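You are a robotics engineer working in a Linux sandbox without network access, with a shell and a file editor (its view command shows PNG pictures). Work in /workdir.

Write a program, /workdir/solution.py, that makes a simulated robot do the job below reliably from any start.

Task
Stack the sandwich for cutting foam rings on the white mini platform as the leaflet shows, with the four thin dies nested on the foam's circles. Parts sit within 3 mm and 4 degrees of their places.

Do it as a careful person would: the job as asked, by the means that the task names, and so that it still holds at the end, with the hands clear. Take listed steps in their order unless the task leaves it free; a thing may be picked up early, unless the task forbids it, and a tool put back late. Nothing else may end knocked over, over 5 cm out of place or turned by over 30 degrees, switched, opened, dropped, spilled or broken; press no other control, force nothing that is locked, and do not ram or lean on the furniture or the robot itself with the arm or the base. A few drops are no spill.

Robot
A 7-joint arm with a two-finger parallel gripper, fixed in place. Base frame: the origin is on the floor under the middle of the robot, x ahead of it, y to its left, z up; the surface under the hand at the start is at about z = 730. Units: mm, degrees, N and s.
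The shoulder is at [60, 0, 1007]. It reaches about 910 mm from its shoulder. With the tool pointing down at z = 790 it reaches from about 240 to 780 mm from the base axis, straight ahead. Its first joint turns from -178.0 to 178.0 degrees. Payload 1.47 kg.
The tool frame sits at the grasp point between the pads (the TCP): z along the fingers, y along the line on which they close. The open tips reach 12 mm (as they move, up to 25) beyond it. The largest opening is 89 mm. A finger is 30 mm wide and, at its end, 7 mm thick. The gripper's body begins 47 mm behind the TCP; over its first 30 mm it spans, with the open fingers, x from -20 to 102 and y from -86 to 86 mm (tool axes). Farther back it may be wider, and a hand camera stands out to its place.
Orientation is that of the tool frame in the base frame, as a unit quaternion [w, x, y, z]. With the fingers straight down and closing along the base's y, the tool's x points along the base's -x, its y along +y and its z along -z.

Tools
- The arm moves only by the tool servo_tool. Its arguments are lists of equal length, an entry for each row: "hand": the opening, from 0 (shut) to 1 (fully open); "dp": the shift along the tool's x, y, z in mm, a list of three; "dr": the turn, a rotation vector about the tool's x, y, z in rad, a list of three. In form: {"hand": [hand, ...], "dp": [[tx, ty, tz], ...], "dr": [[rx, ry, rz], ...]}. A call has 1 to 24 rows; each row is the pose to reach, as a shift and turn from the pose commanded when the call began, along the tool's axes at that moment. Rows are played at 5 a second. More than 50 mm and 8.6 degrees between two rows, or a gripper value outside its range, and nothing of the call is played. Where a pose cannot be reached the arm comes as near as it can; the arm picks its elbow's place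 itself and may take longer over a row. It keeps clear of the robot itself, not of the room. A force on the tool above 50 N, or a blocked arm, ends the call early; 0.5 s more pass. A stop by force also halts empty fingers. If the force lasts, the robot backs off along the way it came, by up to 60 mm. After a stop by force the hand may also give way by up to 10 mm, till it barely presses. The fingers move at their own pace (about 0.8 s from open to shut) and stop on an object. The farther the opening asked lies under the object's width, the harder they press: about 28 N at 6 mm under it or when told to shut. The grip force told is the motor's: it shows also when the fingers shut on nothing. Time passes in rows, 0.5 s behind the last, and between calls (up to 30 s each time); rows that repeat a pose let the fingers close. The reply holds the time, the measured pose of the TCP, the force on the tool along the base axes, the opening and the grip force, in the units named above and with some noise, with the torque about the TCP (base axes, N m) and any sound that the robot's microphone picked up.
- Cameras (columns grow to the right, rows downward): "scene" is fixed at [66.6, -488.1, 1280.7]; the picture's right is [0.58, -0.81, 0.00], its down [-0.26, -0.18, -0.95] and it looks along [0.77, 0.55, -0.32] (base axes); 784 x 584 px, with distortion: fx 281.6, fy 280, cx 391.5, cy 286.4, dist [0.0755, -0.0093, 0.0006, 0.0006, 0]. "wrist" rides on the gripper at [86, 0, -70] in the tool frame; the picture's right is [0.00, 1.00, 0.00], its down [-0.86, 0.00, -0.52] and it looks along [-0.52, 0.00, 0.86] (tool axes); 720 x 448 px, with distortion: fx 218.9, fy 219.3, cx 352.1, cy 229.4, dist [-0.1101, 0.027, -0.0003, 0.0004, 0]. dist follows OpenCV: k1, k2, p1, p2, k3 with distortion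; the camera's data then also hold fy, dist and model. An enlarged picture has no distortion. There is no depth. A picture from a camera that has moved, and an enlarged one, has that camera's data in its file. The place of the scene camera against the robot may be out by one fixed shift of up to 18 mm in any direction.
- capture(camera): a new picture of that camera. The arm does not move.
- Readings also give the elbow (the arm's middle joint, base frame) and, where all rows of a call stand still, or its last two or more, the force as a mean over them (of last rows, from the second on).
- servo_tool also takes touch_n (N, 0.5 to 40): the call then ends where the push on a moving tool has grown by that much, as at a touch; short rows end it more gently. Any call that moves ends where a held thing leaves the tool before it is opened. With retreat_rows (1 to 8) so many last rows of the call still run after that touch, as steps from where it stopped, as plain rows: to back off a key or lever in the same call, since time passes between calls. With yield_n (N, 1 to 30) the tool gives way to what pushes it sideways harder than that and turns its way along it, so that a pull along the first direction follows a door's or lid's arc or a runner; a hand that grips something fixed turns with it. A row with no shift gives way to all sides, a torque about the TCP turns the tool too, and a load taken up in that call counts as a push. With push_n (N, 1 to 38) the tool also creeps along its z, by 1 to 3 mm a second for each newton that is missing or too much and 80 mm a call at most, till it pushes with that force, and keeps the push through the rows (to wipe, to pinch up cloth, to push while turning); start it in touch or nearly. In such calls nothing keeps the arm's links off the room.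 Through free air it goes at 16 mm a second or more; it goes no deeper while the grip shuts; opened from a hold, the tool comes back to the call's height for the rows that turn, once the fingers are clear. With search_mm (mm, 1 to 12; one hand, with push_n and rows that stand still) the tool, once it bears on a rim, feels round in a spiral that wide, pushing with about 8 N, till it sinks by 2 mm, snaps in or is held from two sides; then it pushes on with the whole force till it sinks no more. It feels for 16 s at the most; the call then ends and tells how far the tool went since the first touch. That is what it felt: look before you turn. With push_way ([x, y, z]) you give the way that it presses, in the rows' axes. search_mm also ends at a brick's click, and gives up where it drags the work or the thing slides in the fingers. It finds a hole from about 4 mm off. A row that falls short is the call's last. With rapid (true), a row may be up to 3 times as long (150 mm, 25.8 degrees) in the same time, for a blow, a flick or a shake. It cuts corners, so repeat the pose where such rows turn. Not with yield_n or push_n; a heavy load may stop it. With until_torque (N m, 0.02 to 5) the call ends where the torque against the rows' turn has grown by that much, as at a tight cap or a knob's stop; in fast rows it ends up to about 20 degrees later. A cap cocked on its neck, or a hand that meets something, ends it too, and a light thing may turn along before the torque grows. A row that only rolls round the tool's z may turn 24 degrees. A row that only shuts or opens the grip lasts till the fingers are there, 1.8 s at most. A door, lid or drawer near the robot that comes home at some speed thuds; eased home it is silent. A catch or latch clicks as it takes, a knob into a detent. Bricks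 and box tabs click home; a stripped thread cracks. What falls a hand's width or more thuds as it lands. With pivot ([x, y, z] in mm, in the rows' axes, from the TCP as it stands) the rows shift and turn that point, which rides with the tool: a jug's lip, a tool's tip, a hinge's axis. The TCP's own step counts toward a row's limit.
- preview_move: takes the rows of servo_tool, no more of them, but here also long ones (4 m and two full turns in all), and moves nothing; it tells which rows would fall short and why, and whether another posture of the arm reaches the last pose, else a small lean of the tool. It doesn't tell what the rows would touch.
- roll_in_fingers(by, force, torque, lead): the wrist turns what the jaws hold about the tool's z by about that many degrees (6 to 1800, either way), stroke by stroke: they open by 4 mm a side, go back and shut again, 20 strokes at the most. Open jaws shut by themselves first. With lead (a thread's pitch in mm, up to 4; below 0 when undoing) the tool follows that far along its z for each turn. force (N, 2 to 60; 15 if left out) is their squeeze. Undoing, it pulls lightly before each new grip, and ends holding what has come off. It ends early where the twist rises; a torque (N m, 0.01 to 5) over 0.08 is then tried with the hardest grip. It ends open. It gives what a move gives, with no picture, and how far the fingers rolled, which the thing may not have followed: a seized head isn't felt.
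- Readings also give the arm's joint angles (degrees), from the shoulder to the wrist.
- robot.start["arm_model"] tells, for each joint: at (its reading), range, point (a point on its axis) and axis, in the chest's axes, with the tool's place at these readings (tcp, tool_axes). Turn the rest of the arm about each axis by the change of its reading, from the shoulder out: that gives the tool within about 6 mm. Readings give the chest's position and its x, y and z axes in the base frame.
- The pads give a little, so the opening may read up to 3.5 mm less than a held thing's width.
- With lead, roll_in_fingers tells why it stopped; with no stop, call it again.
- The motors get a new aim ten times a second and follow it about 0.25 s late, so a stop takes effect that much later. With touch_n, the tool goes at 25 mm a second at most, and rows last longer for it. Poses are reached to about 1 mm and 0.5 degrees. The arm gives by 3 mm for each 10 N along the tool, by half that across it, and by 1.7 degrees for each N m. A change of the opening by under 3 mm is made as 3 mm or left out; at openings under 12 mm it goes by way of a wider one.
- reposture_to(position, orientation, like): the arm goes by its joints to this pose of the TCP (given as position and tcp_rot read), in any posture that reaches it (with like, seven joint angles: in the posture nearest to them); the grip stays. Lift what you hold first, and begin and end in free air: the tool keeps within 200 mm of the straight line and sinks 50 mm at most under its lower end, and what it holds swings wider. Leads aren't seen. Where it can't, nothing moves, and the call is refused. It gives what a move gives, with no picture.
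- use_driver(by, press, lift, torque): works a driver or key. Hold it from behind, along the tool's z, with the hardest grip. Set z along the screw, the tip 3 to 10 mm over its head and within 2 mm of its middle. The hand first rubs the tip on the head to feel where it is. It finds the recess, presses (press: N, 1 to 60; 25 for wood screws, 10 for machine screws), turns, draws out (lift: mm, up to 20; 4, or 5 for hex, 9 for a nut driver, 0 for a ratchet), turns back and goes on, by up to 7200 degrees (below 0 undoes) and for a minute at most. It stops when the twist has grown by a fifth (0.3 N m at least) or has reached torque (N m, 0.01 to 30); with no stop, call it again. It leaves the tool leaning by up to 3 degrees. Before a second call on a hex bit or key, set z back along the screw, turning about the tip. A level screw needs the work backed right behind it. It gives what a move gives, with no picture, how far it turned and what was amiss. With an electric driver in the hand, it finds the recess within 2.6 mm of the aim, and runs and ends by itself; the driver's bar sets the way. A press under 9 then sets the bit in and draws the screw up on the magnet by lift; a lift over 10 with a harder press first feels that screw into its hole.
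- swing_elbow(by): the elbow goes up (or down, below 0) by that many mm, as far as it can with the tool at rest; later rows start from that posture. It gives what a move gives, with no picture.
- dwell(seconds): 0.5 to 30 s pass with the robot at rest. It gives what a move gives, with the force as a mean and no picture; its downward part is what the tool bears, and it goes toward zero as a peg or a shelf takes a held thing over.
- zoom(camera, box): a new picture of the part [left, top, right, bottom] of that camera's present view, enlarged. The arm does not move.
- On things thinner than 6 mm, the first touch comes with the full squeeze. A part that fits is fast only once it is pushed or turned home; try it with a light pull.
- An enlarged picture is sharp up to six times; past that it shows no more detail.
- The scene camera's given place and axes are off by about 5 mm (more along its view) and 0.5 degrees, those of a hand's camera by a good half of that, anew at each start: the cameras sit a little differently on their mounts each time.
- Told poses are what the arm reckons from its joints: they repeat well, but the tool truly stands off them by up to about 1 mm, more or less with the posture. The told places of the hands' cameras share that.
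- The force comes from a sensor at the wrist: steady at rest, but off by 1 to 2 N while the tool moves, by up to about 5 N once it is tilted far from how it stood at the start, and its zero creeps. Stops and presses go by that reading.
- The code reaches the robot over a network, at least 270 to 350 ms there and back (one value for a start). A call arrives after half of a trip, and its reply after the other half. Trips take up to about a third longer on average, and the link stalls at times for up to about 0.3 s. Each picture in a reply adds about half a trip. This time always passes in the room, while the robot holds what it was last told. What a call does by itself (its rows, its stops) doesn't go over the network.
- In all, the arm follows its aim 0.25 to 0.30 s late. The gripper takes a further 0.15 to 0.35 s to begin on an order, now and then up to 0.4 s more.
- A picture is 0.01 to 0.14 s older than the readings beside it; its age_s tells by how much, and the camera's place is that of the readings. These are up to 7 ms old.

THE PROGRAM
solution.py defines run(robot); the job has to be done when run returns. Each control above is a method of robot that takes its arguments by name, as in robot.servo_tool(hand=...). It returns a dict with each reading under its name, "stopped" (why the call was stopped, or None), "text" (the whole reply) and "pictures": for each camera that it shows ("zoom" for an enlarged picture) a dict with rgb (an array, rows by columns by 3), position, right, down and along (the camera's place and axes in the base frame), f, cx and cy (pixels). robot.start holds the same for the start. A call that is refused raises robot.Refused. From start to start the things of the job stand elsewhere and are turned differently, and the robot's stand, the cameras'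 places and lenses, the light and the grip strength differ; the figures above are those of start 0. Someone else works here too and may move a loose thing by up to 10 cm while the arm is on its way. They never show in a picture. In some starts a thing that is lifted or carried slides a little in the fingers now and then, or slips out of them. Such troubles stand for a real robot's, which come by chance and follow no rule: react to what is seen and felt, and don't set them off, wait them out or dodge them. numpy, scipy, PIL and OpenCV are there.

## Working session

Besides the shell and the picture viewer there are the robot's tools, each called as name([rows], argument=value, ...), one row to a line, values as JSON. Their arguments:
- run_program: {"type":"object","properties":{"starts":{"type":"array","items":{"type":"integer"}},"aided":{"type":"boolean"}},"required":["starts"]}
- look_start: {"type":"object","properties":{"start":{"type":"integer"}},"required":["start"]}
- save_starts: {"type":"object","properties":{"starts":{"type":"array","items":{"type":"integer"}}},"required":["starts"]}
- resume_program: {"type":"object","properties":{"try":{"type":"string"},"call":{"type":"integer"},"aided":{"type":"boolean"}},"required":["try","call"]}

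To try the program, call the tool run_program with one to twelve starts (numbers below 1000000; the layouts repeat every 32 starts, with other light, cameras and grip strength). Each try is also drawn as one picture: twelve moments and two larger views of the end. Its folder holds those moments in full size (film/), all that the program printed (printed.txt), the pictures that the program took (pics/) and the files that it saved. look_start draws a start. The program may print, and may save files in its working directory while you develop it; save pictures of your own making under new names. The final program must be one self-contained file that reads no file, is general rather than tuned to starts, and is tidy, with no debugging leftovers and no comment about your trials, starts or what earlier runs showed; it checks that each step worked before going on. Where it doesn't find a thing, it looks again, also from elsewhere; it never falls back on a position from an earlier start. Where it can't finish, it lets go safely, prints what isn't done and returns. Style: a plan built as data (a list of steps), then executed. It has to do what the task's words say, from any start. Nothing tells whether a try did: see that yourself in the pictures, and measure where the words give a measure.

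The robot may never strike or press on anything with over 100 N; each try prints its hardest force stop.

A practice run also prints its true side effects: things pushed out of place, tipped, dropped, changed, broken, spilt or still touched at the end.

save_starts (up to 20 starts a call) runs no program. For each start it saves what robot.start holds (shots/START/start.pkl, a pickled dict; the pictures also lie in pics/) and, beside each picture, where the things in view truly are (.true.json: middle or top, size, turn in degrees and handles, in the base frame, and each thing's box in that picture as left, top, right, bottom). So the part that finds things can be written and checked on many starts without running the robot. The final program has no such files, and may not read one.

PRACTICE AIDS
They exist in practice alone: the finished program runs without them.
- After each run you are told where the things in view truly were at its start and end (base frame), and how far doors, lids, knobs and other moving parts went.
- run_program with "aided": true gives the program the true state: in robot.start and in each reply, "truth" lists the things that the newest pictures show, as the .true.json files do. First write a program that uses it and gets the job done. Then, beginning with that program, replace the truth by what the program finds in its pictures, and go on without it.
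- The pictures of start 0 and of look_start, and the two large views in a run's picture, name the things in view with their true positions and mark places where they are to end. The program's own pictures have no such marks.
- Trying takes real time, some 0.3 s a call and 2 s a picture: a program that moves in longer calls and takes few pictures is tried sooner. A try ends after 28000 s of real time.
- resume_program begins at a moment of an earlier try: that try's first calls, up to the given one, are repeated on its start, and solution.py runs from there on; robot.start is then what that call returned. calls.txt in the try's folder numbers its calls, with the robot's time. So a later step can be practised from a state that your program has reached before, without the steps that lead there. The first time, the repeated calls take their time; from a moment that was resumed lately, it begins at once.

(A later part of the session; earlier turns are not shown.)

run_program(starts=[131,132,134,135,136,137,138,139,140,141,142,143])

```text
start 131: the program ran to its end; ended at 365 s after 193 calls; force stops 0; side effects: none; picture: runs/043_start131/film.png
truly, at the start (base frame, mm): black card spacer middle [592.0, -270.0, 756.0], turned -90.0 degrees; green mini pad middle [592.0, 80.0, 757.0], turned -90.0 degrees; marked foam strip middle [592.0, -370.0, 757.0], turned -90.0 degrees; tiny copper circle die middle [630.0, -460.0, 757.0], turned -90.0 degrees; small copper circle die middle [555.0, 170.0, 757.0], turned -90.0 degrees; medium copper circle die middle [555.0, -460.0, 757.0], turned -90.0 degrees; large copper circle die middle [630.0, 170.0, 757.0], turned -90.0 degrees; clear mini pad middle [592.0, -20.0, 757.0], turned -90.0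 degrees; yellow t-shirt middle [635.0, 366.0, 758.0], its own corners (two of the hem, then the upper outer ends) [[698.0, 348.0, 732.0], [669.0, 435.0, 732.0], [639.0, 462.0, 731.0], [679.0, 284.0, 731.0]], the middle of its top edge [535.0, 387.0, 732.0], 21% lying open
truly, at the end (base frame, mm): black card spacer middle [592.0, -145.0, 757.0], turned -90.0 degrees; green mini pad middle [593.0, -145.0, 759.0], turned -90.0 degrees; marked foam strip middle [592.0, -145.0, 762.0], turned -90.0 degrees; tiny copper circle die middle [592.0, -145.0, 763.0], turned -89.0 degrees; small copper circle die middle [592.0, -145.0, 763.0], turned -89.0 degrees; medium copper circle die middle [593.0, -145.0, 763.0], turned -90.0 degrees; large copper circle die middle [592.0, -145.0, 763.0], turned -90.0 degrees; clear mini pad middle [592.0, -145.0, 765.0], turned -90.0 degrees; white mini platform middle [592.0, -145.0, 752.0], turned -90.0 degrees; thin die board middle [620.0, -145.0, 750.0], turned -90.0 degrees; die sandwich leaflet middle [891.0, -146.0, 863.0], turned -93.0 degrees
The sandwich is stacked.

start 132: the program ran to its end; ended at 324 s after 181 calls; force stops 0; side effects: none; picture: runs/043_start132/film.png
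truly, at the start (base frame, mm): black card spacer middle [592.0, -320.0, 756.0], turned -90.0 degrees; green mini pad middle [592.0, 30.0, 757.0], turned -90.0 degrees; marked foam strip middle [592.0, -420.0, 757.0], turned -90.0 degrees; tiny copper circle die middle [630.0, -510.0, 757.0], turned -90.0 degrees; small copper circle die middle [555.0, 120.0, 757.0], turned -90.0 degrees; medium copper circle die middle [555.0, -510.0, 757.0], turned -90.0 degrees; large copper circle die middle [630.0, 120.0, 757.0], turned -90.0 degrees; clear mini pad middle [592.0, -70.0, 757.0], turned -90.0 degrees; white mini platform middle [592.0, -195.0, 752.0], turned -90.0 degrees; thin die board middle [620.0, -195.0, 750.0], turned -90.0 degrees
truly, at the end (base frame, mm): green mini pad middle [593.0, -195.0, 759.0], turned -90.0 degrees; marked foam strip middle [592.0, -194.0, 762.0], turned -90.0 degrees; tiny copper circle die middle [592.0, -195.0, 763.0], turned -89.0 degrees; small copper circle die middle [591.0, -195.0, 763.0], turned -90.0 degrees; medium copper circle die middle [592.0, -195.0, 763.0], turned -90.0 degrees; large copper circle die middle [592.0, -194.0, 763.0], turned -90.0 degrees; clear mini pad middle [593.0, -195.0, 765.0], turned -90.0 degrees; white mini platform middle [592.0, -195.0, 752.0], turned -90.0 degrees; thin die board middle [620.0, -195.0, 750.0], turned -90.0 degrees; die sandwich leaflet middle [884.0, -106.0, 863.0], turned -97.0 degrees
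The sandwich is stacked.

start 134: the program ran to its end; ended at 331 s after 180 calls; force stops 0; side effects: none; picture: runs/043_start134/film.png
truly, at the start (base frame, mm): black card spacer middle [542.0, -320.0, 756.0], turned -90.0 degrees; green mini pad middle [542.0, 30.0, 757.0], turned -90.0 degrees; marked foam strip middle [542.0, -420.0, 757.0], turned -90.0 degrees; tiny copper circle die middle [580.0, -510.0, 757.0], turned -90.0 degrees; small copper circle die middle [505.0, 120.0, 757.0], turned -90.0 degrees; medium copper circle die middle [505.0, -510.0, 757.0], turned -90.0 degrees; large copper circle die middle [580.0, 120.0, 757.0], turned -90.0 degrees; clear mini pad middle [542.0, -70.0, 757.0], turned -90.0 degrees; white mini platform middle [542.0, -195.0, 752.0], turned -90.0 degrees; thin die board middle [570.0, -195.0, 750.0], turned -90.0 degrees
truly, at the end (base frame, mm): green mini pad middle [543.0, -195.0, 759.0], turned -90.0 degrees; marked foam strip middle [543.0, -194.0, 762.0], turned -90.0 degrees; tiny copper circle die middle [543.0, -194.0, 763.0], turned -89.0 degrees; small copper circle die middle [542.0, -194.0, 763.0], turned -90.0 degrees; medium copper circle die middle [543.0, -195.0, 763.0], turned -90.0 degrees; large copper circle die middle [543.0, -194.0, 763.0], turned -90.0 degrees; clear mini pad middle [542.0, -194.0, 765.0], turned -90.0 degrees; white mini platform middle [543.0, -195.0, 752.0], turned -90.0 degrees; thin die board middle [570.0, -195.0, 750.0], turned -90.0 degrees; die sandwich leaflet middle [833.0, -107.0, 863.0], turned -89.0 degrees
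The sandwich is stacked.

start 135: the program ran to its end; ended at 335 s after 191 calls; force stops 0; side effects: none; picture: runs/043_start135/film.png
truly, at the start (base frame, mm): black card spacer middle [539.0, 369.0, 756.0], turned -45.0 degrees; green mini pad middle [291.0, 617.0, 757.0], turned -45.0 degrees; marked foam strip middle [610.0, 298.0, 757.0], turned -45.0 degrees; tiny copper circle die middle [700.0, 262.0, 757.0], turned -45.0 degrees; small copper circle die middle [202.0, 654.0, 757.0], turned -45.0 degrees; medium copper circle die middle [647.0, 209.0, 757.0], turned -45.0 degrees; large copper circle die middle [255.0, 707.0, 757.0], turned -45.0 degrees; clear mini pad middle [362.0, 546.0, 757.0], turned -45.0 degrees; white mini platform middle [450.0, 457.0, 752.0], turned -45.0 degrees
truly, at the end (base frame, mm): green mini pad middle [451.0, 458.0, 759.0], turned -45.0 degrees; marked foam strip middle [450.0, 457.0, 762.0], turned -45.0 degrees; tiny copper circle die middle [450.0, 457.0, 763.0], turned -44.0 degrees; small copper circle die middle [450.0, 457.0, 763.0], turned -44.0 degrees; medium copper circle die middle [451.0, 456.0, 763.0], turned -45.0 degrees; large copper circle die middle [450.0, 457.0, 763.0], turned -45.0 degrees; clear mini pad middle [451.0, 457.0, 765.0], turned -45.0 degrees; white mini platform middle [451.0, 458.0, 752.0], turned -45.0 degrees; thin die board middle [470.0, 477.0, 750.0], turned -45.0 degrees; die sandwich leaflet middle [668.0, 612.0, 863.0], turned -46.0 degrees
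The sandwich is stacked.

start 136: the program ran to its end; ended at 324 s after 172 calls; force stops 0; side effects: none; picture: runs/043_start136/film.png
truly, at the start (base frame, mm): black card spacer middle [610.0, 298.0, 756.0], turned -45.0 degrees; green mini pad middle [362.0, 546.0, 757.0], turned -45.0 degrees; marked foam strip middle [680.0, 228.0, 757.0], turned -45.0 degrees; small copper circle die middle [272.0, 583.0, 757.0], turned -45.0 degrees; medium copper circle die middle [718.0, 138.0, 757.0], turned -45.0 degrees; large copper circle die middle [325.0, 636.0, 757.0], turned -45.0 degrees; clear mini pad middle [433.0, 475.0, 757.0], turned -45.0 degrees
truly, at the end (base frame, mm): green mini pad middle [521.0, 387.0, 759.0], turned -45.0 degrees; marked foam strip middle [521.0, 387.0, 762.0], turned -45.0 degrees; tiny copper circle die middle [521.0, 387.0, 763.0], turned -44.0 degrees; small copper circle die middle [521.0, 387.0, 763.0], turned -45.0 degrees; medium copper circle die middle [521.0, 386.0, 763.0], turned -45.0 degrees; large copper circle die middle [522.0, 387.0, 763.0], turned -45.0 degrees; clear mini pad middle [522.0, 386.0, 765.0], turned -45.0 degrees; white mini platform middle [521.0, 387.0, 752.0], turned -45.0 degrees; thin die board middle [541.0, 407.0, 750.0], turned -45.0 degrees; die sandwich leaflet middle [692.0, 645.0, 863.0], turned -43.0 degrees
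The sandwich is stacked.

start 137: the program ran to its end; ended at 358 s after 194 calls; force stops 0; side effects: none; picture: runs/043_start137/film.png
truly, at the start (base frame, mm): black card spacer middle [542.0, -220.0, 756.0], turned -90.0 degrees; green mini pad middle [542.0, 130.0, 757.0], turned -90.0 degrees; marked foam strip middle [542.0, -320.0, 757.0], turned -90.0 degrees; tiny copper circle die middle [580.0, -410.0, 757.0], turned -90.0 degrees; small copper circle die middle [505.0, 220.0, 757.0], turned -90.0 degrees; medium copper circle die middle [505.0, -410.0, 757.0], turned -90.0 degrees; large copper circle die middle [580.0, 220.0, 757.0], turned -90.0 degrees; clear mini pad middle [542.0, 30.0, 757.0], turned -90.0 degrees; white mini platform middle [542.0, -95.0, 752.0], turned -90.0 degrees; yellow t-shirt middle [585.0, 416.0, 758.0], its own corners (two of the hem, then the upper outer ends) [[648.0, 398.0, 732.0], [619.0, 485.0, 732.0], [589.0, 512.0, 731.0], [629.0, 334.0, 731.0]], the middle of its top edge [485.0, 437.0, 732.0], 21% lying open; thin die board middle [570.0, -95.0, 750.0], turned -90.0 degrees
truly, at the end (base frame, mm): black card spacer middle [542.0, -95.0, 757.0], turned -90.0 degrees; green mini pad middle [542.0, -94.0, 759.0], turned -90.0 degrees; marked foam strip middle [542.0, -94.0, 762.0], turned -90.0 degrees; tiny copper circle die middle [542.0, -94.0, 763.0], turned -88.0 degrees; small copper circle die middle [542.0, -94.0, 763.0], turned -90.0 degrees; medium copper circle die middle [542.0, -95.0, 763.0], turned -90.0 degrees; large copper circle die middle [542.0, -94.0, 763.0], turned -90.0 degrees; clear mini pad middle [542.0, -95.0, 765.0], turned -90.0 degrees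; white mini platform middle [542.0, -95.0, 752.0], turned -90.0 degrees; thin die board middle [570.0, -95.0, 750.0], turned -90.0 degrees; die sandwich leaflet middle [844.0, -125.0, 863.0], turned -95.0 degrees
The sandwich is stacked.

start 138: the program ran to its end; ended at 328 s after 177 calls; force stops 0; side effects: none; picture: runs/043_start138/film.png
truly, at the start (base frame, mm): black card spacer middle [592.0, -120.0, 756.0], turned -90.0 degrees; green mini pad middle [592.0, 230.0, 757.0], turned -90.0 degrees; marked foam strip middle [592.0, -220.0, 757.0], turned -90.0 degrees; tiny copper circle die middle [630.0, -310.0, 757.0], turned -90.0 degrees; small copper circle die middle [555.0, 320.0, 757.0], turned -90.0 degrees; medium copper circle die middle [555.0, -310.0, 757.0], turned -90.0 degrees; large copper circle die middle [630.0, 320.0, 757.0], turned -90.0 degrees; clear mini pad middle [592.0, 130.0, 757.0], turned -90.0 degrees; white mini platform middle [592.0, 5.0, 752.0], turned -90.0 degrees; thin die board middle [620.0, 5.0, 750.0], turned -90.0 degrees
truly, at the end (base frame, mm): green mini pad middle [593.0, 6.0, 759.0], turned -90.0 degrees; marked foam strip middle [592.0, 5.0, 762.0], turned -90.0 degrees; tiny copper circle die middle [592.0, 5.0, 763.0], turned -89.0 degrees; small copper circle die middle [592.0, 4.0, 763.0], turned -89.0 degrees; medium copper circle die middle [592.0, 5.0, 763.0], turned -90.0 degrees; large copper circle die middle [592.0, 5.0, 763.0], turned -90.0 degrees; clear mini pad middle [592.0, 5.0, 765.0], turned -90.0 degrees; white mini platform middle [592.0, 5.0, 752.0], turned -90.0 degrees; thin die board middle [620.0, 5.0, 750.0], turned -90.0 degrees;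 die sandwich leaflet middle [896.0, -25.0, 863.0], turned -95.0 degrees
The sandwich is stacked.

start 139: the program ran to its end; ended at 329 s after 176 calls; force stops 0; side effects: none; picture: runs/043_start139/film.png
truly, at the start (base frame, mm): black card spacer middle [574.0, 334.0, 756.0], turned -45.0 degrees; green mini pad middle [327.0, 581.0, 757.0], turned -45.0 degrees; marked foam strip middle [645.0, 263.0, 757.0], turned -45.0 degrees; small copper circle die middle [237.0, 619.0, 757.0], turned -45.0 degrees; medium copper circle die middle [682.0, 173.0, 757.0], turned -45.0 degrees; large copper circle die middle [290.0, 672.0, 757.0], turned -45.0 degrees; clear mini pad middle [397.0, 511.0, 757.0], turned -45.0 degrees; white mini platform middle [486.0, 422.0, 752.0], turned -45.0 degrees; thin die board middle [506.0, 442.0, 750.0], turned -45.0 degrees
truly, at the end (base frame, mm): green mini pad middle [486.0, 422.0, 759.0], turned -45.0 degrees; marked foam strip middle [486.0, 422.0, 762.0], turned -45.0 degrees; tiny copper circle die middle [486.0, 422.0, 763.0], turned -44.0 degrees; small copper circle die middle [486.0, 422.0, 763.0], turned -43.0 degrees; medium copper circle die middle [486.0, 422.0, 763.0], turned -45.0 degrees; large copper circle die middle [486.0, 422.0, 763.0], turned -45.0 degrees; clear mini pad middle [486.0, 422.0, 765.0], turned -45.0 degrees; white mini platform middle [486.0, 422.0, 752.0], turned -45.0 degrees; thin die board middle [506.0, 442.0, 750.0], turned -45.0 degrees; die sandwich leaflet middle [676.0, 637.0, 863.0], turned -49.0 degrees
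The sandwich is stacked.

start 140: the program ran to its end; ended at 319 s after 174 calls; force stops 0; side effects: none; picture: runs/043_start140/film.png
truly, at the start (base frame, mm): black card spacer middle [542.0, -270.0, 756.0], turned -90.0 degrees; green mini pad middle [542.0, 80.0, 757.0], turned -90.0 degrees; marked foam strip middle [542.0, -370.0, 757.0], turned -90.0 degrees; tiny copper circle die middle [580.0, -460.0, 757.0], turned -90.0 degrees; small copper circle die middle [505.0, 170.0, 757.0], turned -90.0 degrees; medium copper circle die middle [505.0, -460.0, 757.0], turned -90.0 degrees; large copper circle die middle [580.0, 170.0, 757.0], turned -90.0 degrees; clear mini pad middle [542.0, -20.0, 757.0], turned -90.0 degrees; white mini platform middle [542.0, -145.0, 752.0], turned -90.0 degrees; thin die board middle [570.0, -145.0, 750.0], turned -90.0 degrees; die sandwich leaflet middle [810.0, -69.0, 863.0], turned -91.0 degrees
truly, at the end (base frame, mm): green mini pad middle [543.0, -145.0, 759.0], turned -90.0 degrees; marked foam strip middle [543.0, -145.0, 762.0], turned -90.0 degrees; tiny copper circle die middle [543.0, -145.0, 763.0], turned -89.0 degrees; small copper circle die middle [543.0, -145.0, 763.0], turned -90.0 degrees; medium copper circle die middle [542.0, -145.0, 763.0], turned -90.0 degrees; large copper circle die middle [542.0, -145.0, 763.0], turned -90.0 degrees; clear mini pad middle [542.0, -145.0, 765.0], turned -90.0 degrees; white mini platform middle [542.0, -145.0, 752.0], turned -90.0 degrees; thin die board middle [570.0, -145.0, 750.0], turned -90.0 degrees; die sandwich leaflet middle [810.0, -69.0, 863.0], turned -91.0 degrees
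The sandwich is stacked.

start 141: the program ran to its end; ended at 345 s after 198 calls; force stops 0; side effects: none; picture: runs/043_start141/film.png
truly, at the start (base frame, mm): black card spacer middle [645.0, 263.0, 756.0], turned -45.0 degrees; green mini pad middle [397.0, 511.0, 757.0], turned -45.0 degrees; marked foam strip middle [716.0, 192.0, 757.0], turned -45.0 degrees; small copper circle die middle [308.0, 548.0, 757.0], turned -45.0 degrees; medium copper circle die middle [753.0, 103.0, 757.0], turned -45.0 degrees; large copper circle die middle [361.0, 601.0, 757.0], turned -45.0 degrees; clear mini pad middle [468.0, 440.0, 757.0], turned -45.0 degrees; white mini platform middle [556.0, 351.0, 752.0], turned -45.0 degrees; thin die board middle [576.0, 371.0, 750.0], turned -45.0 degrees
truly, at the end (base frame, mm): green mini pad middle [556.0, 352.0, 759.0], turned -45.0 degrees; marked foam strip middle [556.0, 352.0, 762.0], turned -45.0 degrees; tiny copper circle die middle [556.0, 352.0, 763.0], turned -44.0 degrees; small copper circle die middle [556.0, 352.0, 763.0], turned -44.0 degrees; medium copper circle die middle [556.0, 352.0, 763.0], turned -45.0 degrees; large copper circle die middle [556.0, 352.0, 763.0], turned -45.0 degrees; clear mini pad middle [556.0, 352.0, 765.0], turned -45.0 degrees; white mini platform middle [557.0, 352.0, 752.0], turned -45.0 degrees; thin die board middle [576.0, 371.0, 750.0], turned -45.0 degrees; die sandwich leaflet middle [749.0, 564.0, 863.0], turned -41.0 degrees
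The sandwich is stacked.

start 142: the program ran to its end; ended at 324 s after 181 calls; force stops 0; side effects: none; picture: runs/043_start142/film.png
truly, at the start (base frame, mm): black card spacer middle [592.0, -270.0, 756.0], turned -90.0 degrees; green mini pad middle [592.0, 80.0, 757.0], turned -90.0 degrees; marked foam strip middle [592.0, -370.0, 757.0], turned -90.0 degrees; tiny copper circle die middle [630.0, -460.0, 757.0], turned -90.0 degrees; small copper circle die middle [555.0, 170.0, 757.0], turned -90.0 degrees; medium copper circle die middle [555.0, -460.0, 757.0], turned -90.0 degrees; large copper circle die middle [630.0, 170.0, 757.0], turned -90.0 degrees; clear mini pad middle [592.0, -20.0, 757.0], turned -90.0 degrees; white mini platform middle [592.0, -145.0, 752.0], turned -90.0 degrees; thin die board middle [620.0, -145.0, 750.0], turned -90.0 degrees; die sandwich leaflet middle [878.0, -184.0, 863.0], turned -90.0 degrees
truly, at the end (base frame, mm): green mini pad middle [592.0, -145.0, 759.0], turned -90.0 degrees; marked foam strip middle [593.0, -145.0, 762.0], turned -90.0 degrees; tiny copper circle die middle [592.0, -145.0, 763.0], turned -89.0 degrees; small copper circle die middle [592.0, -145.0, 763.0], turned -89.0 degrees; medium copper circle die middle [593.0, -145.0, 763.0], turned -90.0 degrees; large copper circle die middle [592.0, -145.0, 763.0], turned -88.0 degrees; clear mini pad middle [592.0, -145.0, 765.0], turned -89.0 degrees; white mini platform middle [592.0, -145.0, 752.0], turned -90.0 degrees; thin die board middle [620.0, -145.0, 750.0], turned -90.0 degrees; die sandwich leaflet middle [878.0, -184.0, 863.0], turned -90.0 degrees
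The sandwich is stacked.

start 143: the program ran to its end; ended at 344 s after 185 calls; force stops 0; side effects: none; picture: runs/043_start143/film.png
truly, at the start (base frame, mm): black card spacer middle [592.0, -220.0, 756.0], turned -90.0 degrees; green mini pad middle [592.0, 130.0, 757.0], turned -90.0 degrees; marked foam strip middle [592.0, -320.0, 757.0], turned -90.0 degrees; tiny copper circle die middle [630.0, -410.0, 757.0], turned -90.0 degrees; small copper circle die middle [555.0, 220.0, 757.0], turned -90.0 degrees; medium copper circle die middle [555.0, -410.0, 757.0], turned -90.0 degrees; large copper circle die middle [630.0, 220.0, 757.0], turned -90.0 degrees; clear mini pad middle [592.0, 30.0, 757.0], turned -90.0 degrees; white mini platform middle [592.0, -95.0, 752.0], turned -90.0 degrees; thin die board middle [620.0, -95.0, 750.0], turned -90.0 degrees
truly, at the end (base frame, mm): green mini pad middle [593.0, -95.0, 759.0], turned -90.0 degrees; marked foam strip middle [592.0, -95.0, 762.0], turned -90.0 degrees; tiny copper circle die middle [593.0, -95.0, 763.0], turned -89.0 degrees; small copper circle die middle [592.0, -95.0, 763.0], turned -90.0 degrees; medium copper circle die middle [592.0, -95.0, 763.0], turned -90.0 degrees; large copper circle die middle [592.0, -95.0, 763.0], turned -90.0 degrees; clear mini pad middle [592.0, -94.0, 765.0], turned -90.0 degrees; white mini platform middle [592.0, -95.0, 752.0], turned -90.0 degrees; thin die board middle [620.0, -95.0, 750.0], turned -90.0 degrees; die sandwich leaflet middle [885.0, -90.0, 863.0], turned -92.0 degrees
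The sandwich is stacked.
```

View /workdir/runs/043_start141/film.png

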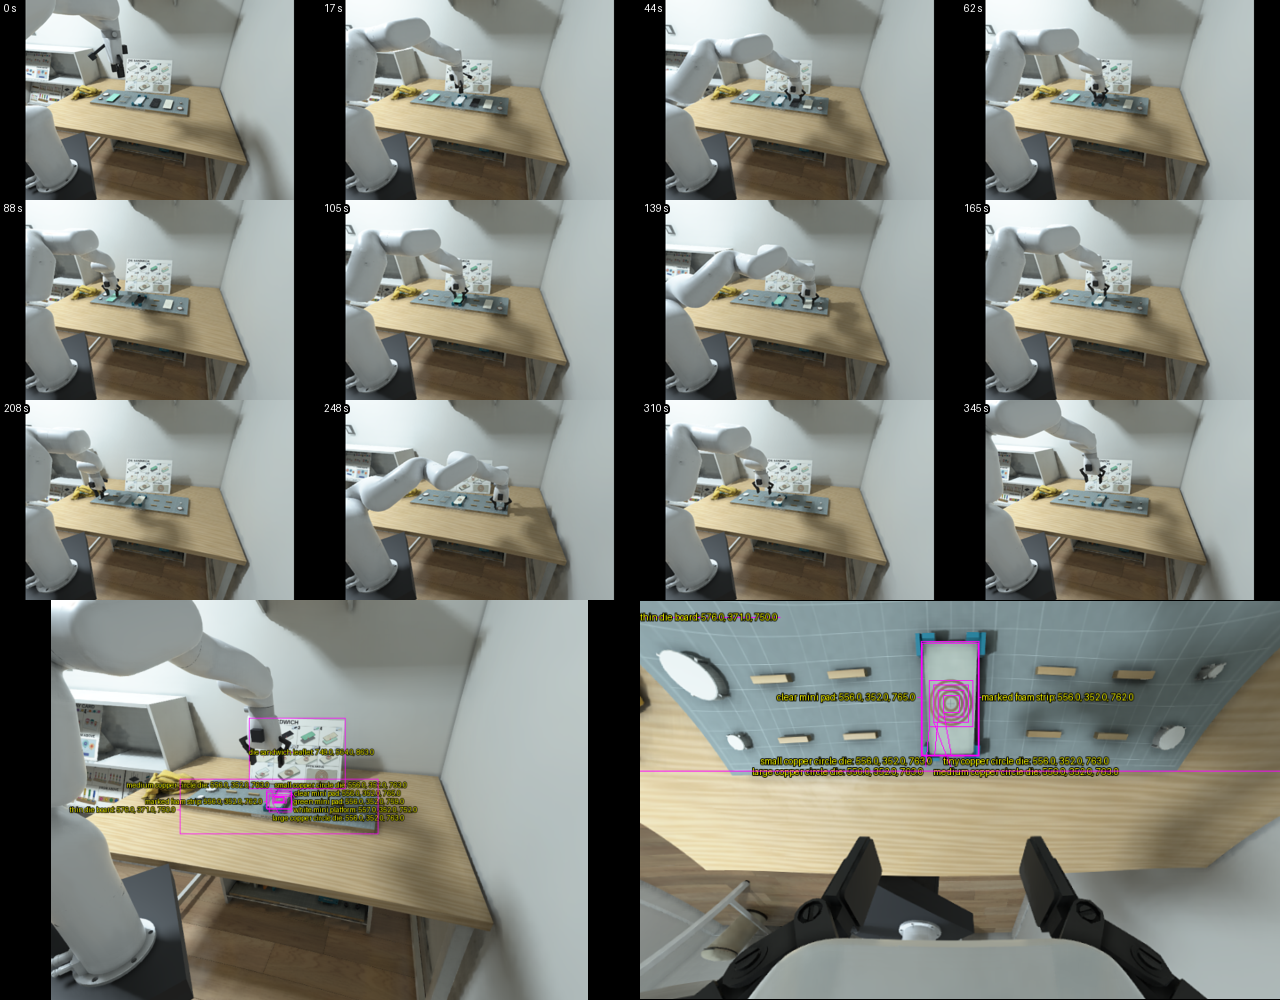

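```bash
cd /workdir && md5sum solution.py && ls runs/043_start141 runs/043_start141/pics | head -90 && sed -n 1,60p runs/043_start141/calls.txt | cut -c1-150; for s in 131 132 134 135 136 137 138 139 140 141 142 143; do echo -n "$s: "; cat runs/043_start$s/printed.txt | tr '\n' ' '; echo; done
```

```text
a8e5b066791be500aa75c35892dcb4f9  solution.py
runs/043_start141:
calls.txt
film
film.png
pics
printed.txt
solution.py

runs/043_start141/pics:
000_scene.json
000_scene.png
000_wrist.json
000_wrist.png
004_wrist.json
004_wrist.png
007_wrist.json
007_wrist.png
009_wrist.json
009_wrist.png
012_wrist.json
012_wrist.png
015_wrist.json
015_wrist.png
017_zoom.json
017_zoom.png
018_zoom.json
018_zoom.png
019_zoom.json
019_zoom.png
022_zoom.json
022_zoom.png
028_zoom.json
028_zoom.png
039_zoom.json
039_zoom.png
055_zoom.json
055_zoom.png
057_zoom.json
057_zoom.png
066_zoom.json
066_zoom.png
069_zoom.json
069_zoom.png
072_zoom.json
072_zoom.png
074_zoom.json
074_zoom.png
076_zoom.json
076_zoom.png
086_zoom.json
086_zoom.png
088_zoom.json
088_zoom.png
096_zoom.json
096_zoom.png
099_zoom.json
099_zoom.png
102_zoom.json
102_zoom.png
104_zoom.json
104_zoom.png
114_zoom.json
114_zoom.png
116_zoom.json
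116_zoom.png
118_zoom.json
118_zoom.png
125_zoom.json
125_zoom.png
131_zoom.json
131_zoom.png
133_zoom.json
133_zoom.png
135_zoom.json
135_zoom.png
138_zoom.json
138_zoom.png
142_zoom.json
142_zoom.png
144_zoom.json
144_zoom.png
151_zoom.json
151_zoom.png
157_zoom.json
157_zoom.png
159_zoom.json
159_zoom.png
161_zoom.json
161_zoom.png
166_zoom.json
1 5.1 s reposture_to
2 6.7 s servo_tool
3 7.1 s capture
4 11.8 s servo_tool
5 12.1 s capture
6 16.5 s servo_tool
7 16.9 s capture
8 20.0 s servo_tool
9 20.3 s capture
10 22.3 s servo_tool
11 22.6 s capture
12 25.2 s servo_tool
13 25.5 s zoom
14 26.0 s zoom
15 26.5 s zoom
16 30.7 s servo_tool
17 31.1 s zoom
18 33.1 s servo_tool
19 38.4 s servo_tool
20 39.8 s servo_tool
21 41.8 s servo_tool
22 42.2 s zoom
23 44.0 s servo_tool
24 48.8 s servo_tool
25 50.0 s servo_tool
26 52.4 s servo_tool
27 54.6 s servo_tool
28 56.9 s servo_tool
29 58.5 s servo_tool
30 58.8 s zoom
31 60.9 s servo_tool
32 62.1 s servo_tool
33 63.3 s servo_tool
34 64.6 s servo_tool
35 68.7 s servo_tool
36 71.4 s servo_tool
37 72.9 s servo_tool
38 74.5 s servo_tool
39 79.5 s servo_tool
40 80.9 s servo_tool
41 82.5 s servo_tool
42 82.8 s zoom
43 85.4 s servo_tool
44 85.8 s zoom
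45 87.9 s servo_tool
46 93.4 s servo_tool
47 94.6 s servo_tool
48 97.0 s servo_tool
49 98.6 s servo_tool
50 98.9 s zoom
51 101.7 s servo_tool
52 103.0 s servo_tool
53 103.2 s zoom
54 104.7 s servo_tool
55 104.9 s zoom
56 106.4 s servo_tool
57 106.7 s zoom
58 108.2 s servo_tool
59 108.5 s zoom
60 112.6 s servo_tool
131: The sandwich is stacked. 
132: The sandwich is stacked. 
134: The sandwich is stacked. 
135: The sandwich is stacked. 
136: The sandwich is stacked. 
137: The sandwich is stacked. 
138: The sandwich is stacked. 
139: The sandwich is stacked. 
140: The sandwich is stacked. 
141: The sandwich is stacked. 
142: The sandwich is stacked. 
143: The sandwich is stacked. 
```

```bash
cd /workdir && cat > chk43.py <<'E'
import glob, json, os, re
import numpy as np, cv2
S=[131,132,134,135,136,137,138,139,140,141,142,143]
rows=[]
for name,pick in (("card",lambda z:z[6]),("end",lambda z:z[-1])):
    tiles=[]
    for s in S:
        z=sorted(glob.glob(f"runs/043_start{s}/pics/*_zoom.png"))
        f=pick(z)
        im=cv2.resize(cv2.imread(f),(400,249),interpolation=cv2.INTER_AREA)
        cv2.putText(im,f"{s} {os.path.basename(f)[:3]}",(4,16),0,0.5,(0,255,255),1)
        tiles.append(im)
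    cv2.imwrite(f"/tmp/m43_{name}.png",np.vstack([np.hstack(tiles[i:i+4]) for i in (0,4,8)]))
for s in S:
    t=open(f"runs/043_start{s}/calls.txt").read().split("\n")
    print(s,len(glob.glob(f"runs/043_start{s}/pics/*_zoom.png")),len(t))
E
python chk43.py
```

```text
131 43 194
132 43 182
134 42 181
135 48 192
136 38 173
137 43 195
138 41 178
139 40 177
140 39 175
141 49 199
142 43 182
143 44 186
```

View /tmp/m43_card.png

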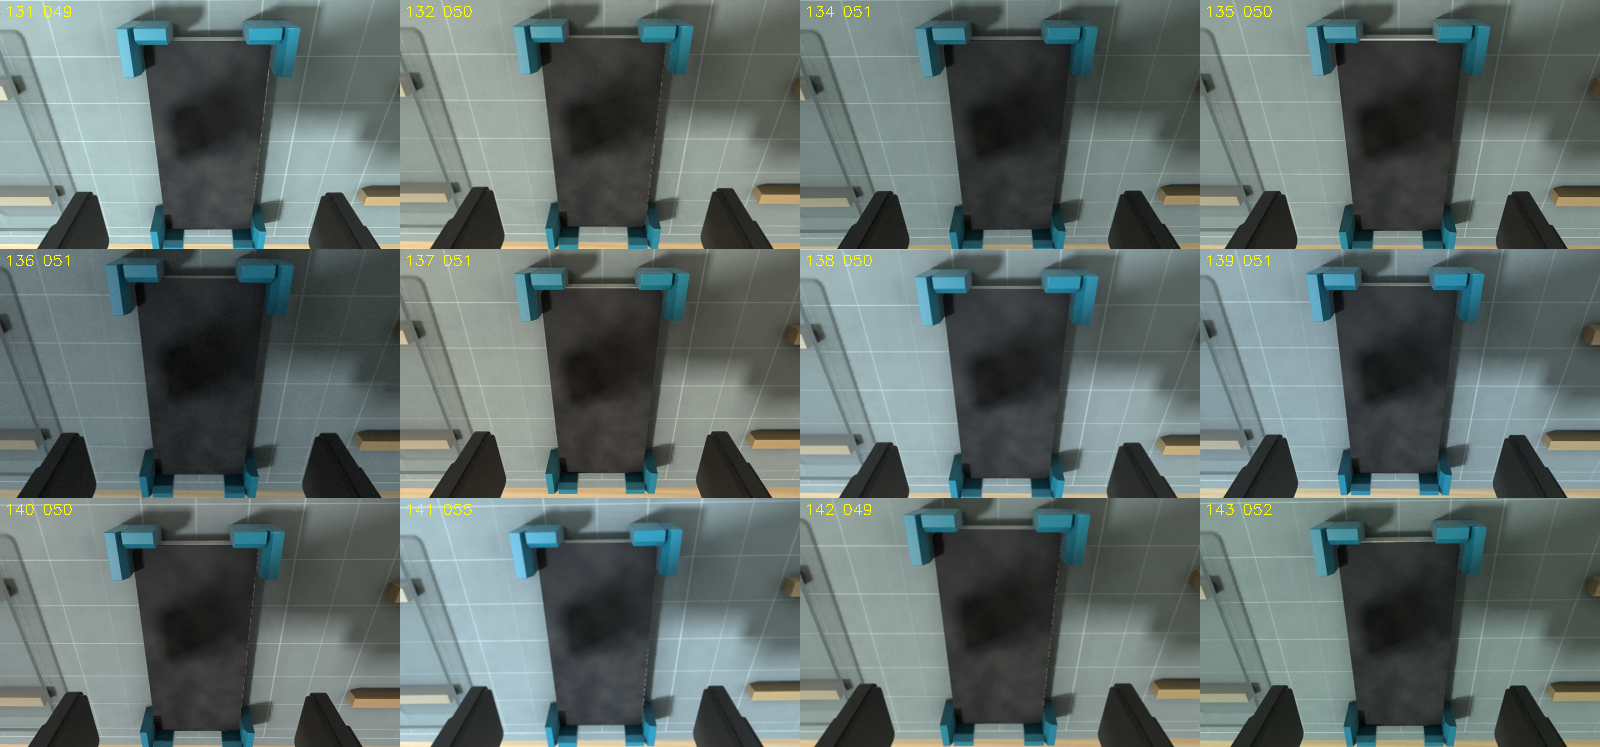

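View /tmp/m43_end.png

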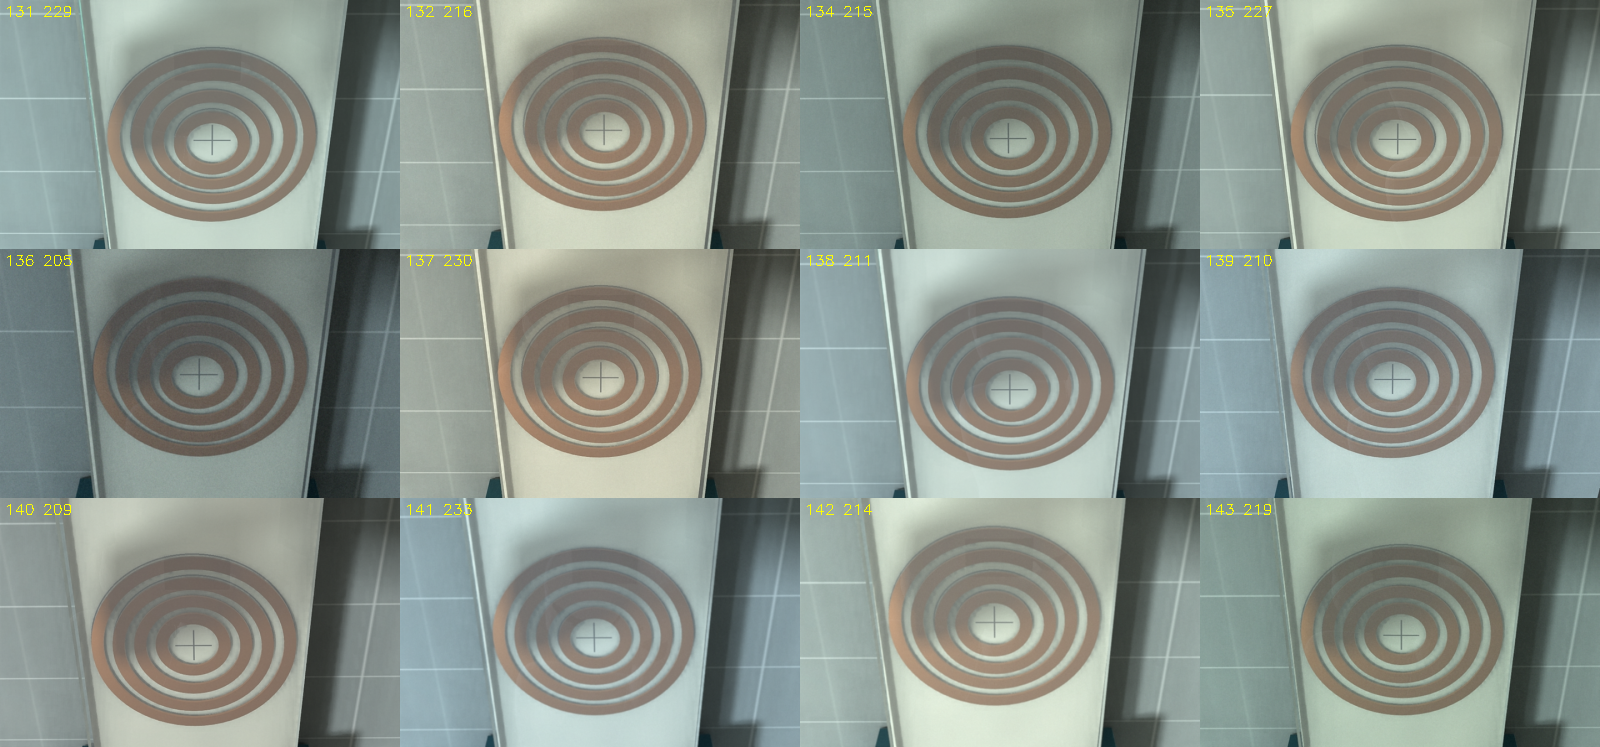

